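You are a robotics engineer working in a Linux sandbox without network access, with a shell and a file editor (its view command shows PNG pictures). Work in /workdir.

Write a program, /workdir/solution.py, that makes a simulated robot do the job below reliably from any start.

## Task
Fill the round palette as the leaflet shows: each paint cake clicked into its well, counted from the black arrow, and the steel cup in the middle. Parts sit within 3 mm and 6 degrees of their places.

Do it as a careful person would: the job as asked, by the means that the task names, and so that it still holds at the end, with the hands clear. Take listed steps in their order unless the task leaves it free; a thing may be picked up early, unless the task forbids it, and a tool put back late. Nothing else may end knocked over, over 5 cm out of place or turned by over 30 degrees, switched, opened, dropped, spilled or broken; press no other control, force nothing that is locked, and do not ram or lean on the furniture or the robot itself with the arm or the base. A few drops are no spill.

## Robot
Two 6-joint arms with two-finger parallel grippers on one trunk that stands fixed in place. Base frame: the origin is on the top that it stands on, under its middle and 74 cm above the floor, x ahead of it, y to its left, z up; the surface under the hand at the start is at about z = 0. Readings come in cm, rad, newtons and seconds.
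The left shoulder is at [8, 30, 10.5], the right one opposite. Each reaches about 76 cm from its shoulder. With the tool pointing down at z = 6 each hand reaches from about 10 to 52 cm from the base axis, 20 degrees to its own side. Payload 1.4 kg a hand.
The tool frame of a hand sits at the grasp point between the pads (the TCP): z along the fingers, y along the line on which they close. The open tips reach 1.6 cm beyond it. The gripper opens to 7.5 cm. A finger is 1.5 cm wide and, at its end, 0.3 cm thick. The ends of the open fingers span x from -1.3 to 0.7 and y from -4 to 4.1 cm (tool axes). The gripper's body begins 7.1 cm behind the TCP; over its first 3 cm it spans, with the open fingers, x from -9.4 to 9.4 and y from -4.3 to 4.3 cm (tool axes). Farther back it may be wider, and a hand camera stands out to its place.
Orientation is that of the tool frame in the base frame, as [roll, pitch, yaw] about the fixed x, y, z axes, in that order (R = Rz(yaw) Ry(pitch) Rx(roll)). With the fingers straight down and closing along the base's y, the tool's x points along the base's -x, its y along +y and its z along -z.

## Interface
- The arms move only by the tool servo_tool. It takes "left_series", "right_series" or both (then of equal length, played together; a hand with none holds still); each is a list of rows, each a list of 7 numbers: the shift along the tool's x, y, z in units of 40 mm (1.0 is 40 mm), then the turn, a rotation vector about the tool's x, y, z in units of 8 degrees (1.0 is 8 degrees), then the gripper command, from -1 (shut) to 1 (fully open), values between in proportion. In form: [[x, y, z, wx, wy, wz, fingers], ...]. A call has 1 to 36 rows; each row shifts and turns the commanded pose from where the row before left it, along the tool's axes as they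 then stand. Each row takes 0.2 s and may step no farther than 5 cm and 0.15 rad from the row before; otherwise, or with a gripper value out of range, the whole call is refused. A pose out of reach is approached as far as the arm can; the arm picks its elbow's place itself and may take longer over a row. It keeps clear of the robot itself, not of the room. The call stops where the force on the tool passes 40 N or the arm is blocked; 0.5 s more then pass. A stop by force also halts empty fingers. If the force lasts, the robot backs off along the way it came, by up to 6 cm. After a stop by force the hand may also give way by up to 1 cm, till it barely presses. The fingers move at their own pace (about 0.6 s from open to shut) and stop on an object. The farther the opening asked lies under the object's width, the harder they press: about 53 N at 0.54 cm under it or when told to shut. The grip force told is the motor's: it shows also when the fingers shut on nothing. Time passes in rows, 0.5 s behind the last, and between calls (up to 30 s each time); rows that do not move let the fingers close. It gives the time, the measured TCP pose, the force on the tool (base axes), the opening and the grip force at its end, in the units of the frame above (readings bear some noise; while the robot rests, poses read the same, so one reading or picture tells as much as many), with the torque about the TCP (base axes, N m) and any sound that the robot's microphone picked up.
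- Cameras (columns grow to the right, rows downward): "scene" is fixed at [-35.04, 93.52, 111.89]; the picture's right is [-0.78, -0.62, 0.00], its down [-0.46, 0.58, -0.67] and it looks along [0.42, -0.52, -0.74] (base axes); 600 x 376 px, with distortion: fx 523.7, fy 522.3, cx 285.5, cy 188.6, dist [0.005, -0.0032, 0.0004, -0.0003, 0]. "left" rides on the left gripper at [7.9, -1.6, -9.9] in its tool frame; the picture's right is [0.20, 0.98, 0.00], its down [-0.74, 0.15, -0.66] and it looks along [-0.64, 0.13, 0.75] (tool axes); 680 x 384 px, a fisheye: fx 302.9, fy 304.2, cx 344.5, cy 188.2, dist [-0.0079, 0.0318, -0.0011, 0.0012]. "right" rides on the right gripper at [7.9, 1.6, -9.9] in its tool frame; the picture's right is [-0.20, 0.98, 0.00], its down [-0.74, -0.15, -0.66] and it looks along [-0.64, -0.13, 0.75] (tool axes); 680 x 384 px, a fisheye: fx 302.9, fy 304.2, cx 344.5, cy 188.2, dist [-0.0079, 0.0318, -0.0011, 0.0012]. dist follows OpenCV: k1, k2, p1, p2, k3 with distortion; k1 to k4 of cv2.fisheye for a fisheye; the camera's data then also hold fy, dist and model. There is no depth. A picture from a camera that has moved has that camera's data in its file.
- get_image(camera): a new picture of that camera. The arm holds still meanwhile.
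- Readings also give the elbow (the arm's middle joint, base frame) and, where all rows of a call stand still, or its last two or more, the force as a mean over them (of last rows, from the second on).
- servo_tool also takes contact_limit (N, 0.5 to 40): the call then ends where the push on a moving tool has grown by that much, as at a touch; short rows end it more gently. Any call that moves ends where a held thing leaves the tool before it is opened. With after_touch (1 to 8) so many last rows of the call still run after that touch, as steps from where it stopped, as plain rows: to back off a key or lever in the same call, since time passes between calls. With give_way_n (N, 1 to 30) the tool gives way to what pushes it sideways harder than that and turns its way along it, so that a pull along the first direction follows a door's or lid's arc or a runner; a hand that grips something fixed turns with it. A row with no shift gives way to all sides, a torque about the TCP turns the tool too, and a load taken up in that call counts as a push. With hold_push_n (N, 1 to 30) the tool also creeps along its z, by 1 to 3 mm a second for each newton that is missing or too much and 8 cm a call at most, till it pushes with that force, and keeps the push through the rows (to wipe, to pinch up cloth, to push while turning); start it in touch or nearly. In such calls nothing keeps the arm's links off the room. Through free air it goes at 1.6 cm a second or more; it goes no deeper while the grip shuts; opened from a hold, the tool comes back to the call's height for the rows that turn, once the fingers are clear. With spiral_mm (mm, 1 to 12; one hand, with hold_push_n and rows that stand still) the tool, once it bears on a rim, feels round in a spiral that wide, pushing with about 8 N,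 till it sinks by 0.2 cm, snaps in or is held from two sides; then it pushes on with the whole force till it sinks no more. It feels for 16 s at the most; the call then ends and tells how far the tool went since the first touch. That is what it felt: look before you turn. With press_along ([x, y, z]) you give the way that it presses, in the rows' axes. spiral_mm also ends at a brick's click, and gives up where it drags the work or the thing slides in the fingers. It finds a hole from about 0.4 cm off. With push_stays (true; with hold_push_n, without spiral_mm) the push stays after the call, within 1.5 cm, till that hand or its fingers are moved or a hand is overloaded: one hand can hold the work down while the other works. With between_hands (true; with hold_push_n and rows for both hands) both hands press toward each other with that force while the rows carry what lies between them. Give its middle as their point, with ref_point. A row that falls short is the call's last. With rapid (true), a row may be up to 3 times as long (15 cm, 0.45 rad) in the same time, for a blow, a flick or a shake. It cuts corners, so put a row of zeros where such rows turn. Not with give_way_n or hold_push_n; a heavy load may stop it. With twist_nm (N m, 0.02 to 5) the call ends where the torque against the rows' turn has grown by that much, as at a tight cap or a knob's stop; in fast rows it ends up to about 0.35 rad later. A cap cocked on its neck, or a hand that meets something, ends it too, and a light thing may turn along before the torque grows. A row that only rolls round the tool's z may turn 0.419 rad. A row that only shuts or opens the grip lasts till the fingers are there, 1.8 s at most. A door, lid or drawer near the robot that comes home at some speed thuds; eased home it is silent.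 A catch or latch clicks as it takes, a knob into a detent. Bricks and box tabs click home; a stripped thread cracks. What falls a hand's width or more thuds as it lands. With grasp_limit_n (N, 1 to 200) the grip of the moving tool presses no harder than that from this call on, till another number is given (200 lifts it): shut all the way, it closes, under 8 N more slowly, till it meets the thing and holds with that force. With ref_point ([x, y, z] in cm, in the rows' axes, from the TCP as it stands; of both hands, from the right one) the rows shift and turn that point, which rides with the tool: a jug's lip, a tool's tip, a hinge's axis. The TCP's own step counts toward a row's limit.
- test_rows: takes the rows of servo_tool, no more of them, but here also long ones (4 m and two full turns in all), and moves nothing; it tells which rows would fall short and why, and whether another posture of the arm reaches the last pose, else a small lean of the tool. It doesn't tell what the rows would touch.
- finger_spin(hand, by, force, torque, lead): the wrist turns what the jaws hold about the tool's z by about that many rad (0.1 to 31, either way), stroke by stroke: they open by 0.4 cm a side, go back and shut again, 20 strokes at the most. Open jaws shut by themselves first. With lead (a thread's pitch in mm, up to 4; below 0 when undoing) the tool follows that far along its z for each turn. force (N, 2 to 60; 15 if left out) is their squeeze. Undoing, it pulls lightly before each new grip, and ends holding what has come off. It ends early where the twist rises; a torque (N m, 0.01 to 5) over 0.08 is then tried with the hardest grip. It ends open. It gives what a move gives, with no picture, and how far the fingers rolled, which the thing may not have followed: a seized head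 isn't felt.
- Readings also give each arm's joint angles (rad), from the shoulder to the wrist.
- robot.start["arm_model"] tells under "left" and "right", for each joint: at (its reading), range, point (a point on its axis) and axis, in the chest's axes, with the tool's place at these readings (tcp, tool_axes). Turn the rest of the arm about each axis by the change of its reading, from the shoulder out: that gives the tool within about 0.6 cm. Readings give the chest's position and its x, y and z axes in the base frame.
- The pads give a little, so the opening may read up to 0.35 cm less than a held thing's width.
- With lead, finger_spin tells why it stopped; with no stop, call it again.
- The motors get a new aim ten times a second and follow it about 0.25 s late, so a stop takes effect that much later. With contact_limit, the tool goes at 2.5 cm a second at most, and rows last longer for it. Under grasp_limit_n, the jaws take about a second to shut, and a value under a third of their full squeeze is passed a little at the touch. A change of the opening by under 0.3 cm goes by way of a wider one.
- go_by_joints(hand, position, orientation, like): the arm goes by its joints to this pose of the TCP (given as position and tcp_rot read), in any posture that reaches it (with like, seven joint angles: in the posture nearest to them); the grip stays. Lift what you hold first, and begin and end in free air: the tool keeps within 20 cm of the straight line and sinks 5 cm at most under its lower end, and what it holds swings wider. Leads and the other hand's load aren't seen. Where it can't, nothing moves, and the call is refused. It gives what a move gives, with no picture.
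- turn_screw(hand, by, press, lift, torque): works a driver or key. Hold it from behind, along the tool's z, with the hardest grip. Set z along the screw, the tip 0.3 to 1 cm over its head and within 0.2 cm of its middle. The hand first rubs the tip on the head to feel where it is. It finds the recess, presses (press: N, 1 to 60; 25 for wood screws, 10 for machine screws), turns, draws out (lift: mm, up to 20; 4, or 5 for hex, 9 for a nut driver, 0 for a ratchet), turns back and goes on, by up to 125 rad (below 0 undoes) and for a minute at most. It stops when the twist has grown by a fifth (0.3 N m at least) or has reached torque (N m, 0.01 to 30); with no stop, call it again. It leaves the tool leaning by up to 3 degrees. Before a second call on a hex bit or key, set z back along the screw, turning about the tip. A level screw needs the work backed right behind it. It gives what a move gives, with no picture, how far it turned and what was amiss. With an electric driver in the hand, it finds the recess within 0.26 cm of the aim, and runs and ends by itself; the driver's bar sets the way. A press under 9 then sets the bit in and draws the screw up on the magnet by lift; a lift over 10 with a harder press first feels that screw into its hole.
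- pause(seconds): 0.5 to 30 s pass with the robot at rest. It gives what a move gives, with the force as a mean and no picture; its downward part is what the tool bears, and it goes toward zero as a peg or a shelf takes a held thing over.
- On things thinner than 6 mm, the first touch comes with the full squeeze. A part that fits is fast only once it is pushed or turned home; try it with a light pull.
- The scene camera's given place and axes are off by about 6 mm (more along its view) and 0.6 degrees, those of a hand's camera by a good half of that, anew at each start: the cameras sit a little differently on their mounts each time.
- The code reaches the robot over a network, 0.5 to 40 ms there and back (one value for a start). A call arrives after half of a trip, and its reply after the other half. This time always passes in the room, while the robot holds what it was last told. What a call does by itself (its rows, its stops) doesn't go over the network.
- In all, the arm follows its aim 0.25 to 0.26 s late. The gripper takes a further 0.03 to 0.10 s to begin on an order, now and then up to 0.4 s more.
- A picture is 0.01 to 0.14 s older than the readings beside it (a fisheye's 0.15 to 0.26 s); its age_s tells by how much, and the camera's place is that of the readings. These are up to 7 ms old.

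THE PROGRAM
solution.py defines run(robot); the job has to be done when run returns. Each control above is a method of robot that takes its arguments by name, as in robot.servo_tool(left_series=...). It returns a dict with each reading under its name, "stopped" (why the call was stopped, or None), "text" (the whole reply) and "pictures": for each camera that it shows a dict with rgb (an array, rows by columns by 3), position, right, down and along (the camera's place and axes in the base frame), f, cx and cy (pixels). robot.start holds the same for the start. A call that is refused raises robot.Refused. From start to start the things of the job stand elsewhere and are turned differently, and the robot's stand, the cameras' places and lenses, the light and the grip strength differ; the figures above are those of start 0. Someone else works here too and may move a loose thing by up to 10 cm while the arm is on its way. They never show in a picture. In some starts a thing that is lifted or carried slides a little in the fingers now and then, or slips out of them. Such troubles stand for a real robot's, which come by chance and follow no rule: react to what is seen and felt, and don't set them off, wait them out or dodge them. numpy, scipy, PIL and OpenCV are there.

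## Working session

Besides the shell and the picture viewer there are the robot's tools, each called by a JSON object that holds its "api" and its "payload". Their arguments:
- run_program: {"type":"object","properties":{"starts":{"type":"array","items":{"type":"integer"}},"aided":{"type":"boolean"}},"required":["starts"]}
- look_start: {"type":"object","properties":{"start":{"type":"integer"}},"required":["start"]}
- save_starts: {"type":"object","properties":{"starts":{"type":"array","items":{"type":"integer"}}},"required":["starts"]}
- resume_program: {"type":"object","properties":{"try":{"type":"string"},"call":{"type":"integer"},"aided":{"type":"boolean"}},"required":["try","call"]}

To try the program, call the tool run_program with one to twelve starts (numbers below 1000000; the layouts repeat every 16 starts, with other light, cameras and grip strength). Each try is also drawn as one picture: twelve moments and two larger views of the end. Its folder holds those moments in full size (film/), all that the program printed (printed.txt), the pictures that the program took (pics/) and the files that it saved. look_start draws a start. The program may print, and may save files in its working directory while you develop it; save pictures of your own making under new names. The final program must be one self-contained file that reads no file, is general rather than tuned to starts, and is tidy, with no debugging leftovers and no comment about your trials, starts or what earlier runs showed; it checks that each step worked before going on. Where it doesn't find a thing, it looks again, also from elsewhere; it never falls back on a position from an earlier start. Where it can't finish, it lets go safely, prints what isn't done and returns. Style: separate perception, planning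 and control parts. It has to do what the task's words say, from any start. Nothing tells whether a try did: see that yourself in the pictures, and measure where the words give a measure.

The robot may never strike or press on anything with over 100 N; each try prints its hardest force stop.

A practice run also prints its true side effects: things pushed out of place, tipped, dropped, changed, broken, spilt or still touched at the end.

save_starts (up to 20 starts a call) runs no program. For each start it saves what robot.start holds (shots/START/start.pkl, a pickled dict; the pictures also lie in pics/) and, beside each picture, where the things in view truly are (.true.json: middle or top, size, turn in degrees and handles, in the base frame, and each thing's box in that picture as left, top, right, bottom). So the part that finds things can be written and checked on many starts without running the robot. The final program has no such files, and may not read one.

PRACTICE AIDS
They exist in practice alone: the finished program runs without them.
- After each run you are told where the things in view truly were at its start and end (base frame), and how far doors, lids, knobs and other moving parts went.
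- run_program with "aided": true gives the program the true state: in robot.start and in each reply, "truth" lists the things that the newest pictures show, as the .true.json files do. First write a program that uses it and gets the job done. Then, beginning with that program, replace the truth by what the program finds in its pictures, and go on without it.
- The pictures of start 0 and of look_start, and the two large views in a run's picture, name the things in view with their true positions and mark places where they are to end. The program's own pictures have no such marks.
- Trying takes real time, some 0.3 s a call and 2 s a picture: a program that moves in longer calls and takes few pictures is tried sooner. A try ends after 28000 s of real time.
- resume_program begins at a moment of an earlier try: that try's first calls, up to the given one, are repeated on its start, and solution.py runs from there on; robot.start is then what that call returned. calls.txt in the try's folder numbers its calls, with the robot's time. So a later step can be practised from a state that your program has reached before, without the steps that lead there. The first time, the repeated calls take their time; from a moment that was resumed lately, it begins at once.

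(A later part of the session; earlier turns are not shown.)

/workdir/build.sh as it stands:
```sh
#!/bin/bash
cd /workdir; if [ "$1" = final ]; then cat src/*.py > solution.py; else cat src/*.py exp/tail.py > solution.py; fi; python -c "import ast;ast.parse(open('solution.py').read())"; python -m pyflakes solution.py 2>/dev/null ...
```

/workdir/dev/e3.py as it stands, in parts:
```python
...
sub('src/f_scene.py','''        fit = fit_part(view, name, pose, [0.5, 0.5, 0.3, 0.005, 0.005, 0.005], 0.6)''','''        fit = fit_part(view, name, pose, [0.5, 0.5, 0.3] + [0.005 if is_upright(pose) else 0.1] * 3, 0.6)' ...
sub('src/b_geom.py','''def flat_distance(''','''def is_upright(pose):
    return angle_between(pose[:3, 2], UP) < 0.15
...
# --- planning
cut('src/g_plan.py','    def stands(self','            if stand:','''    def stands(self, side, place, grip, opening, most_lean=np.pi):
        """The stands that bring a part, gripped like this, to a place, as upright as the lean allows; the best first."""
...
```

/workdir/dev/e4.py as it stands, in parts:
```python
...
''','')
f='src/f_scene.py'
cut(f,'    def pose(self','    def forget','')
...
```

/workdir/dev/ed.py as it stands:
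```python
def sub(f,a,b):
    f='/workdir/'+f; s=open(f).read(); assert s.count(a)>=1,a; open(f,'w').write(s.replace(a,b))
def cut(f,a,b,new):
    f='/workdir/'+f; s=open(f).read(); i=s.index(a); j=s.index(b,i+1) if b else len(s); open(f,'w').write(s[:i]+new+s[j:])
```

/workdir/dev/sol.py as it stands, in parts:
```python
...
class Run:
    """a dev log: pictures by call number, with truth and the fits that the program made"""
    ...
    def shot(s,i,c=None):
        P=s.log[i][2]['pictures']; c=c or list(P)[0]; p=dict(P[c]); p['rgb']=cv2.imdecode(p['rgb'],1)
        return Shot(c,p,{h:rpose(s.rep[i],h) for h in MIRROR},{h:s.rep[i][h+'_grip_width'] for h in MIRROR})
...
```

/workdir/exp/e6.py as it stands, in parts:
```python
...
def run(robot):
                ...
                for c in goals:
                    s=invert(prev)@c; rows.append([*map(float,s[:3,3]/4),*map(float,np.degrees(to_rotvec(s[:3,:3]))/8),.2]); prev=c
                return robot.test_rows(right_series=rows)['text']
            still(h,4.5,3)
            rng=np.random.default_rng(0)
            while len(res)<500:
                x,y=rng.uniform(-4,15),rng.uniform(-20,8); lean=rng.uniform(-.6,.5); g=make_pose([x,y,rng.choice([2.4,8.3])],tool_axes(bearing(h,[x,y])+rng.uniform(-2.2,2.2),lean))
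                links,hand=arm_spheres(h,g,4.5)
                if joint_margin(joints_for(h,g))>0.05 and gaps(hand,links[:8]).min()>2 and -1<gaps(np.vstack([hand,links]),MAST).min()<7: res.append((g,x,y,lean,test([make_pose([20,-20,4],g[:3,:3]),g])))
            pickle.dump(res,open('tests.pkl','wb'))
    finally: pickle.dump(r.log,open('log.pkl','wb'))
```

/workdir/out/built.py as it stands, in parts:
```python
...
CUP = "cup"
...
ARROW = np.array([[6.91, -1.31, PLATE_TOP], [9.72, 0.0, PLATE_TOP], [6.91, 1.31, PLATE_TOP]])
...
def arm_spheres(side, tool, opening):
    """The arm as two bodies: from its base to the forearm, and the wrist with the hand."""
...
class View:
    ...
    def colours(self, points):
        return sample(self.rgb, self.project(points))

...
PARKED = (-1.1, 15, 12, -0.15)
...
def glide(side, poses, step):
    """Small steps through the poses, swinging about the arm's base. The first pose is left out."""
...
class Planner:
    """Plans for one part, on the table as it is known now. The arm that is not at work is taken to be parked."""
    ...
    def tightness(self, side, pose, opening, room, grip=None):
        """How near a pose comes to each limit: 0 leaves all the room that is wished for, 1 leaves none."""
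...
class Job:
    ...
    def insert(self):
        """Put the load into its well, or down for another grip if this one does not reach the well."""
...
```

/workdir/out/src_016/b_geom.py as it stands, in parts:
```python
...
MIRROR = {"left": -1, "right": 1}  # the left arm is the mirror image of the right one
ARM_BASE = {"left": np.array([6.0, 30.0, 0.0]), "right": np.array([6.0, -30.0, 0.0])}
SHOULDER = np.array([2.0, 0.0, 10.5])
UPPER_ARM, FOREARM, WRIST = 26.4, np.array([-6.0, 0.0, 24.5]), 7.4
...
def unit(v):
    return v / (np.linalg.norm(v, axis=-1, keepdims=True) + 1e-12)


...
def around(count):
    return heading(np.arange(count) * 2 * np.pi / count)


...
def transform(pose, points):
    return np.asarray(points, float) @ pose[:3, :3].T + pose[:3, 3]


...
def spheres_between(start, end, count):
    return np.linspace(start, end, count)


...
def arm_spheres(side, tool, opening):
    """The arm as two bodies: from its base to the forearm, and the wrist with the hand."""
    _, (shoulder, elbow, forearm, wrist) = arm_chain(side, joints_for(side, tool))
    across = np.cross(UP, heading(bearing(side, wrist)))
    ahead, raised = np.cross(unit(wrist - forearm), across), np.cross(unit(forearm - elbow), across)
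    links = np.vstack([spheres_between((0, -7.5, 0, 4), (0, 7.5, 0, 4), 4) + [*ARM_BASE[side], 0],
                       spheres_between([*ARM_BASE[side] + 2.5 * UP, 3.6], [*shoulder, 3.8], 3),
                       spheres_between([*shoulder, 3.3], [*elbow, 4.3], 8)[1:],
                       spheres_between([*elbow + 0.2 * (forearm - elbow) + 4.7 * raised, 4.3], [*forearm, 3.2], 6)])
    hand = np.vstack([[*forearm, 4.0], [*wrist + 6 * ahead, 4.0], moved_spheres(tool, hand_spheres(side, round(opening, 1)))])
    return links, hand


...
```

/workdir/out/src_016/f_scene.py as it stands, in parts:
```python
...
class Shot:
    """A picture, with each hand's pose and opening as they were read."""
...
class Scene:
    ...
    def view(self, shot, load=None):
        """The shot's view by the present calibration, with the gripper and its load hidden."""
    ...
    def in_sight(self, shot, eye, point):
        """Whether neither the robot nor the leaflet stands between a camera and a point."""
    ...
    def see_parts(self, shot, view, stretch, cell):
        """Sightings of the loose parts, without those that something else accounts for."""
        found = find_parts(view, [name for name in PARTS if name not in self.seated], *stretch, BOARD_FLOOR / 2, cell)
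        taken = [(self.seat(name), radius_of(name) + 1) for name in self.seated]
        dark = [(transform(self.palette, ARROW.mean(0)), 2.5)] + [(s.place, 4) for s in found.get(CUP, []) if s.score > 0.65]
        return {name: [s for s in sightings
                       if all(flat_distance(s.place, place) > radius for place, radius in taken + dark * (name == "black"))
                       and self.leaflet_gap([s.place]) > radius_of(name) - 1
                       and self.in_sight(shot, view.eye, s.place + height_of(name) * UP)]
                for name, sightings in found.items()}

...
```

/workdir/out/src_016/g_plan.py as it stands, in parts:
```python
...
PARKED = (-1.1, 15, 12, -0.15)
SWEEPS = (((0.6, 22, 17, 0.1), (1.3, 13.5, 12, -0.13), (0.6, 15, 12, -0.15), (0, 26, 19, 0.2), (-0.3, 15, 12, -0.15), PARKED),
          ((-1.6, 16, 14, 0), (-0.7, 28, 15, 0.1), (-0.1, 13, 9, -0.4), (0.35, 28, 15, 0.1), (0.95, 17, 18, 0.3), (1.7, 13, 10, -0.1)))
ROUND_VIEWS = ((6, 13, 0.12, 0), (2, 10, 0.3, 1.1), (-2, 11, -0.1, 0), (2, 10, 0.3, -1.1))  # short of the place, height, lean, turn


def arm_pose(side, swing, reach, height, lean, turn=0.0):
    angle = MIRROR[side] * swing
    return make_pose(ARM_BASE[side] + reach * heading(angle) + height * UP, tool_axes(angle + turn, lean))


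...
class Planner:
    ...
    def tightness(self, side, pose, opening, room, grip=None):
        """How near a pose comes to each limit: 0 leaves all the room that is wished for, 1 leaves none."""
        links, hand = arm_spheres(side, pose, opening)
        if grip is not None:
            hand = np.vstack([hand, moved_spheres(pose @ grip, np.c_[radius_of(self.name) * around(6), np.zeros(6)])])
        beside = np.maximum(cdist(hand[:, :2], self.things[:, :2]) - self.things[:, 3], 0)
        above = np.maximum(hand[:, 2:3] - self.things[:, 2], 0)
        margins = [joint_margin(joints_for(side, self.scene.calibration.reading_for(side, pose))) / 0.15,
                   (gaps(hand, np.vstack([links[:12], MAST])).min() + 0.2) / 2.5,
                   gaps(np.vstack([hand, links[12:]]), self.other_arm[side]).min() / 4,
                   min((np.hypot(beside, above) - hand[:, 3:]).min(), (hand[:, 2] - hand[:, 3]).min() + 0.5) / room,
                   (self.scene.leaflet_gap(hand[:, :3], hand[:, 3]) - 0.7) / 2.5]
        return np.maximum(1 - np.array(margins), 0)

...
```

```bash
cd /workdir && python - <<'E'
import sys; sys.path.insert(0,'dev')
from ed import *
sub('src/b_geom.py','''    links = np.vstack([spheres_between((0, -7.5, 0, 4), (0, 7.5, 0, 4), 4) + [*ARM_BASE[side], 0],
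                       spheres_between([*ARM_BASE''','''    links = np.vstack([spheres_between([*ARM_BASE''')
sub('src/b_geom.py','''SHOULDER = np''','''FOOT_PLATES = np.array([base + [0, y, 0] for base in ARM_BASE.values() for y in (-7.5, -5, 5, 7.5)])  # points on them
SHOULDER = np''')
sub('src/g_plan.py','links[:12]','links[:8]'); sub('src/g_plan.py','links[12:]','links[8:]')
sub('src/f_scene.py','''        dark = [(transform(self.palette, ARROW.mean(0)), 2.5)] + [(s.place, 4) for s in found.get(CUP, []) if s.score > 0.65]
''','''        dark = [(transform(self.palette, ARROW.mean(0)), 2.5)] + [(point, 3.5) for point in FOOT_PLATES]
        dark += [(s.place, 4) for s in found.get(CUP, []) if s.score > 0.65]
''')
E
cat > dev/t_cover.py <<'E'
from sol import *
R=Run('016_start46'); sc=Scene(R.cal); sc.leaflet=None
sh={c:R.shot(0,c) for c in ('left','right','scene')}
X=np.arange(-8,22,1.); Y=np.arange(-48,0,1.)
def cover(pose,side='right'):
    s=Shot(side,sh[side].picture,{h:arm_pose(h,*pose) for h in MIRROR},dict.fromkeys(MIRROR,7.5)); v=sc.view(s)
    M=np.zeros((len(X),len(Y)),int)
    for i,x in enumerate(X):
        for j,y in enumerate(Y):
            p=np.array([x,y,1.7]); ring=p+1.8*around(8)
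            M[i,j]=np.isfinite(v.colours(ring)[:,0]).mean()>.8 and unit(v.eye-p)[2]>.42 and all(sc.in_sight(s,v.eye,q) for q in p+.8*around(3))
    return M
if __name__=='__main__':
    A=sum(cover(p) for p in SWEEPS[0])>0; B=sum(cover(p) for p in SWEEPS[1])>0
    for i,x in enumerate(X): print('%3d'%x,''.join('O' if min(np.hypot(x-6,y+30)-4.9,np.hypot(x,y)-6)<0 else '.ab#'[A[i,j]+2*B[i,j]] for j,y in enumerate(Y)))
E
python dev/t_cover.py
```

```text
 -8 #########bbb.............bbbbbbb#####aaaaaaaaaaa
 -7 #########bbb.............bbbbbb######aaaaaaaaaaa
 -6 #########bb..............bbbbbb#####aaaaaaaaaaaa
 -5 #########bb..............bbbbbb####aaaaaaaaaaOOO
 -4 #########b................bbbb####aaaaaaaaaaOOOO
 -3 #########b................bbbb###aaaaaaaaaaOOOOO
 -2 #########b................bbbb####aaaaaaaaaOOOOO
 -1 #########.................bbbb###a#aaaaaaa#OOOOO
  0 #########.................bbb#####aaaa#####OOOOO
  1 ########a.................bbb############bbOOOOO
  2 ########a.......OOOOO.....bbb##########bbb#OOOOO
  3 ########a......OOOOOOO....bb########bbbb###OOOOO
  4 ########aa....OOOOOOOOO...bb#########bb#####OOOO
  5 #######aaa....OOOOOOOOO...b##########b#######OOO
  6 #######aaa....OOOOOOOOO..bb#####################
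  7 #########a....OOOOOOOOO..b######################
  8 ##########b...OOOOOOOOO..b######################
  9 ##########bbb..OOOOOOO...##########a#aa#########
 10 ###########bbbb.OOOOO....##########aaa##########
 11 ###########bbbbbbb......a##########aa###########
 12 ############bbbbbbbbbb.aa#########aa############
 13 ##############bbbbbbbbb#########################
 14 ###############bbbbbbb##########################
 15 #################b##############################
 16 ################################################
 17 #################################bbb############
 18 ########aaa#####################b#bbb###########
 19 #######aaaaaa########a##########bbb#############
 20 #####aaaaaaaa#######aa##########b###############
 21 #####aaaaaaaa#######aa##########################
```

```bash
cd /workdir && cat > dev/t_cover2.py <<'E'
from t_cover import *
import t_cover as C
pl=Planner(sc); pl.things=np.array([[100,100,1,1.]])
def check(sweep):
    poses=[arm_pose('right',*p) for p in sweep]; path=glide('right',poses,1.5)
    T=np.array([pl.tightness('right',p,7.5,2) for p in path])
    low=min((lambda h:(h[:,2]-h[:,3]).min())(arm_spheres('right',p,7.5)[1]) for p in path)
    mid=max((lambda h:(h[:,1]+h[:,3]).max())(np.vstack(arm_spheres('right',p,7.5))) for p in path)
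    print('tight',T.max(0),'low %.1f mid %.1f'%(low,mid))
check([PARKED,*SWEEPS[1],PARKED])
NEW=((-1.6, 13, 9, -0.4), (-0.7, 28, 15, 0.1), (-0.1, 13, 9, -0.4), (0.35, 28, 15, 0.1), (0.95, 17, 18, 0.3), (1.5, 12, 9, -0.35))
for NEW in [((-1.8, 16, 14, 0),(-1.3, 12, 9, -0.45), (-0.7, 28, 15, 0.1), (0, 12, 9, -0.45), (0.35, 28, 15, 0.1), (0.95, 17, 18, 0.3), (1.05, 11, 9, -0.4),(1.7, 13, 10, -0.1))]:
    check([PARKED,*NEW,PARKED])
    A=sum(cover(p) for p in SWEEPS[0])>0; B=sum(cover(p) for p in NEW)>0
    for i,x in enumerate(X[2:24],2): print('%3d'%x,''.join('O' if min(np.hypot(x-6,y+30)-4.9,np.hypot(x,y)-6)<0 else '.ab#'[A[i,j]+2*B[i,j]] for j,y in enumerate(Y)))
E
python dev/t_cover2.py
```

```text
tight [0.35 0.38 0.   0.   0.  ] low 7.4 mid -0.9
tight [0.5  0.62 0.   0.   0.  ] low 7.4 mid -0.3
 -6 #########bbbbbbb.........bbbbbb#################
 -5 #########bbbbbbb.........bbbbbb##############OOO
 -4 #########bbbbbbb..........bbbb##############OOOO
 -3 #########bbbbbbb..........bbbb#############OOOOO
 -2 #########bbbbbbb..........bbbb#############OOOOO
 -1 #########bbbbbbb..........bbbb#############OOOOO
  0 #########bbbbbbb..........bbb##############OOOOO
  1 #########bbbbbb...........bbb############bbOOOOO
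  2 #########bbbbbb.OOOOO....bbbb##########bbb#OOOOO
  3 #########bbbbb.OOOOOOO..bbbb########bbbb###OOOOO
  4 ##########bbbbOOOOOOOOO.bbbb#########bb#####OOOO
  5 ##########bbbbOOOOOOOOObbbb##########b#######OOO
  6 ##########bbbbOOOOOOOOObbbb#####################
  7 ##########bbbbOOOOOOOOObbb######################
  8 ##########bbbbOOOOOOOOObbb######################
  9 ##########bbbbbOOOOOOO.bb##########a#aa#########
 10 ###########bbbbbOOOOObbbb##########aaa##########
 11 ###########bbbbbbbbbbbbb########################
 12 ############bbbbbbbbbbb#########################
 13 ##############bbbbbbbbb#########################
 14 ###############bbbbbbb##########################
 15 #################b##############################
```

```bash
cd /workdir && python - <<'E'
import sys; sys.path.insert(0,'dev')
from ed import *
cut('src/g_plan.py','SWEEPS = ','ROUND_VIEWS','''SWEEPS = (((0.6, 22, 17, 0.1), (1.3, 13.5, 12, -0.13), (0.6, 15, 12, -0.15), (0, 26, 19, 0.2), (-0.3, 15, 12, -0.15), PARKED),
          ((-1.7, 16, 14, 0), (-1.3, 12, 9, -0.45), (-0.7, 28, 15, 0.1), (0, 12, 9, -0.45),
           (0.35, 28, 15, 0.1), (0.95, 17, 18, 0.3), (0.9, 11.5, 9, -0.35), (1.7, 13, 10, -0.1)))
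''')
sub('dev/t_cover2.py',"for NEW in [(","for NEW in [SWEEPS[1]] or [(")
E
python dev/t_cover2.py | head -20; cat dev/t_fall.py | head -30; ls dev | tr '\n' ' '
```

```text
tight [0.5  0.56 0.   0.   0.  ] low 7.4 mid -0.5
tight [0.5  0.56 0.   0.   0.  ] low 7.4 mid -0.5
 -6 #########bbbbbbb.........bbbbbb#################
 -5 #########bbbbbbb.........bbbbbb##############OOO
 -4 #########bbbbbbb..........bbbb##############OOOO
 -3 #########bbbbbbb..........bbbb#############OOOOO
 -2 #########bbbbbbb..........bbbb#############OOOOO
 -1 #########bbbbbbb..........bbbb#############OOOOO
  0 #########bbbbbbb..........bbb##############OOOOO
  1 #########bbbbbb...........bbb############bbOOOOO
  2 #########bbbbbb.OOOOO.....bbb##########bbb#OOOOO
  3 #########bbbbb.OOOOOOO....bb########bbbb###OOOOO
  4 ##########bbbbOOOOOOOOO...bb#########bb#####OOOO
  5 ##########bbbbOOOOOOOOO..bb##########b#######OOO
  6 ##########bbbbOOOOOOOOO.bbb#####################
  7 ##########bbbbOOOOOOOOObbb######################
  8 ##########bbbbOOOOOOOOObbb######################
  9 ##########bbbbbOOOOOOO.bb##########a#aa#########
 10 ###########bbbbbOOOOObbbb##########aaa##########
 11 ###########bbbbbbbbbbbbb########################
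from sol import *
import time
res=[]
for d in falls(sys.argv[1]):
    n=d['name']; s=d['S']; t=time.time(); L=[]
    for s.dbg,m,V in itertools.islice(s.outline_matches(d['get'](),n,d['stretch']),12):
        for p in (m,turned_over(n,m)): L.append((s.dbg,resemblance(V,n,p),len(V),flat_distance(place_of(n,p),d['true']),np.degrees(angle_between(p[:3,2],UP)),s.on_palette(p[:3,3]),*place_of(n,p),crop(V[0],transform(p,height_of(n)/2*UP),4,90)))
    res.append((d['run'][9:],d['i'],n,len(d['shots']),d['tilt'],time.time()-t,np.array([l[:-1] for l in L]).reshape(-1,9),[l[-1] for l in L]))
pickle.dump(res,open('out/tf_%s.pkl'%sys.argv[2],'wb'))
cache.py common.py dsum.py e1.py e2.py e3.py e4.py ed.py fingers.py fingers2.py geo.py m2.py m3.py m4.py mk_fall.py mk_tum.py mk_views.py montage.py replay.py show.py sol.py summ.sh t_a.py t_age.py t_bias.py t_cal.py t_col.py t_cover.py t_cover2.py t_cup.py t_det.py t_drift.py t_fall.py t_fall0.py t_fall2.py t_fit.py t_fit2.py t_foot.py t_geo.py t_geo2.py t_geo3.py t_held.py t_pal.py t_pal2.py t_push.py t_push2.py t_slip.py t_sweep.py t_tp.py t_tum.py t_tum2.py 
```

```bash
cd /workdir && cat dev/t_fall2.py; cat > /tmp/x.py <<'E'
import sys; sys.path.insert(0,'/workdir/dev')
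exec(open('/workdir/dev/t_cover2.py').read().split('check([PARKED')[0])
check(SWEEPS[0])
for last in [(1.7, 13, 10, -0.1),(1.7,12,10,-.1),(1.7,12.5,10,-.05)]:
  for pre in [(0.9, 11.5, 9, -0.35),(0.9,11,9,-.3)]:
    print(pre,last,end=' '); check([(0.95, 17, 18, 0.3),pre,last])
E
python /tmp/x.py
```

```text
from sol import *
ims=[]
for run,i,n,k,tilt,t,L,I in sorted([r for f in glob.glob('out/tf_*.pkl') for r in pickle.load(open(f,'rb'))],key=lambda r:r[2]):
    sc=L[:,0]*L[:,1]; bad=0; o=f'{run}:{i} {n} {k} t{tilt} {t:.0f}s'
    for m in (L[:,3]<2,L[:,3]>3):
        if not m.any(): bad|='|' not in o; o+=' | -'; continue
        j=np.where(m,sc,-9).argmax(); o+=' | #%d %.2f %.2f/%.2f n%d t%.0f%s'%(j//2,*L[j,:2],L[j^1,1],L[j,2],L[j,4],'P'*int(L[j,5]))
        bad|=(sc[j]>.19) if L[j,3]>3 else (sc[j]<.27)
        if L[j,3]>3 and sc[j]>.19: ims.append(cv2.putText(I[j].copy(),'%s %.2f'%(n,sc[j]),(2,12),0,.4,(255,0,0)))
    if bad: print(o)
sheet(ims,'out/a.png',13)
tight [0.29 0.08 0.   0.   0.  ] low 10.4 mid -1.0
(0.9, 11.5, 9, -0.35) (1.7, 13, 10, -0.1) tight [0.31 0.56 0.   0.   0.  ] low 7.4 mid -0.5
(0.9, 11, 9, -0.3) (1.7, 13, 10, -0.1) tight [0.22 0.72 0.   0.   0.  ] low 7.4 mid -0.8
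(0.9, 11.5, 9, -0.35) (1.7, 12, 10, -0.1) tight [0.31 0.59 0.   0.   0.  ] low 7.4 mid -1.2
(0.9, 11, 9, -0.3) (1.7, 12, 10, -0.1) tight [0.22 0.72 0.   0.   0.  ] low 7.4 mid -1.5
(0.9, 11.5, 9, -0.35) (1.7, 12.5, 10, -0.05) tight [0.31 0.56 0.   0.   0.  ] low 7.4 mid -1.3
(0.9, 11, 9, -0.3) (1.7, 12.5, 10, -0.05) tight [0.22 0.72 0.   0.   0.  ] low 7.4 mid -1.7
```

```bash
cd /workdir && sed -i 's/(1.7, 13, 10, -0.1)))/(1.7, 12.5, 10, -0.05)))/' src/g_plan.py && ls out/fall_* out/tf_* | tr '\n' ' '; python dev/t_fall2.py | cut -c1-150; rm out/tf_*; time timeout 560 python dev/t_fall.py '*' all
```

```text
out/fall_014_start1.pkl out/fall_014_start11.pkl out/fall_014_start13.pkl out/fall_014_start2.pkl out/fall_014_start6.pkl out/fall_014_start9.pkl out/tf_a.pkl out/tf_b.pkl 2:166 black 4 t29 4s | #0 0.59 0.45/0.02 n4 t15P | #5 0.36 0.29/0.00 n2 t45
6:170 brown 3 t90 1s | #0 0.44 0.48/0.08 n2 t90 | #4 0.20 0.23/0.00 n2 t90
2:272 cup 16 t180 13s | #0 0.36 0.79/0.55 n5 t180 | #3 0.28 0.81/0.66 n5 t135
1:183 cup 4 t90 4s | #0 0.50 0.51/0.30 n4 t75 | #1 0.30 0.67/0.19 n3 t90P
1:214 cup 16 t90 14s | #0 0.41 0.69/0.49 n5 t90 | #3 0.28 0.77/0.66 n5 t135
1:222 cup 4 t90 4s | #0 0.51 0.52/0.29 n4 t75 | #1 0.29 0.66/0.18 n3 t90P
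1:306 cup 4 t0 4s | #0 0.62 0.79/0.36 n4 t0 | #1 0.29 0.66/0.17 n3 t90P
1:370 cup 16 t172 14s | #0 0.45 0.78/0.31 n5 t165 | #4 0.28 0.82/0.66 n5 t135
11:227 cup 4 t69 4s | #0 0.39 0.64/0.62 n4 t75 | #6 0.19 0.76/0.58 n4 t135
11:272 cup 4 t0 4s | - | #0 0.29 0.64/0.15 n3 t90P
13:160 cup 4 t77 3s | #0 0.39 0.65/0.49 n4 t75 | #3 0.20 0.71/0.54 n3 t135
13:216 cup 4 t91 3s | #0 0.54 0.58/0.55 n4 t90 | #2 0.29 0.76/0.58 n2 t135
13:247 cup 16 t91 14s | #0 0.46 0.69/0.52 n5 t90 | #9 0.23 0.85/0.71 n5 t135
13:307 cup 3 t23 3s | #0 0.34 0.62/0.62 n3 t150P | #3 0.20 0.78/0.58 n3 t135
13:337 cup 16 t23 12s | #0 0.39 0.79/0.77 n5 t30P | #2 0.28 0.83/0.71 n5 t135
13:343 cup 3 t23 3s | #0 0.38 0.66/0.60 n3 t15P | #2 0.20 0.78/0.64 n2 t135
real	3m26.253s
user	5m44.851s
sys	0m0.262s
```

```bash
cd /workdir && python dev/t_fall2.py | cut -c1-150; ./build.sh
```

```text
2:166 black 4 t29 3s | #0 0.59 0.45/0.02 n4 t15P | #5 0.36 0.29/0.00 n2 t45
6:170 brown 3 t90 1s | #0 0.44 0.48/0.08 n2 t90 | #4 0.20 0.23/0.00 n2 t90
1:183 cup 4 t90 3s | #0 0.50 0.51/0.30 n4 t75 | #1 0.30 0.67/0.19 n3 t90P
1:214 cup 16 t90 12s | #0 0.41 0.69/0.49 n5 t90 | #3 0.28 0.81/0.67 n5 t135
1:222 cup 4 t90 3s | #0 0.51 0.52/0.29 n4 t75 | #1 0.29 0.66/0.18 n3 t90P
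1:306 cup 4 t0 3s | #0 0.62 0.79/0.36 n4 t0 | #1 0.29 0.66/0.17 n3 t90P
1:370 cup 16 t172 13s | #0 0.45 0.78/0.31 n5 t165 | #3 0.29 0.83/0.69 n4 t135
11:227 cup 4 t69 3s | #0 0.39 0.64/0.62 n4 t75 | #5 0.19 0.68/0.47 n2 t30P
11:272 cup 4 t0 3s | - | #0 0.29 0.64/0.15 n3 t90P
11:303 cup 16 t0 13s | #0 0.58 0.81/0.56 n4 t0 | #3 0.28 0.79/0.62 n5 t135
13:160 cup 4 t77 3s | #0 0.39 0.65/0.49 n4 t75 | #3 0.20 0.71/0.54 n3 t135
13:216 cup 4 t91 3s | #0 0.54 0.58/0.55 n4 t90 | #2 0.29 0.76/0.58 n2 t135
13:247 cup 16 t91 14s | #0 0.46 0.69/0.52 n5 t90 | #8 0.23 0.85/0.71 n5 t135
13:307 cup 3 t23 3s | #0 0.34 0.62/0.62 n3 t150P | #3 0.20 0.78/0.58 n3 t135
13:337 cup 16 t23 13s | #0 0.39 0.79/0.77 n5 t30P | #2 0.29 0.78/0.70 n5 t135
13:343 cup 3 t23 3s | #0 0.38 0.66/0.60 n3 t15P | #1 0.24 0.77/0.58 n2 t135
2:272 cup 16 t180 12s | #0 0.36 0.79/0.55 n5 t180 | #3 0.28 0.81/0.66 n5 t135
1952 solution.py
```

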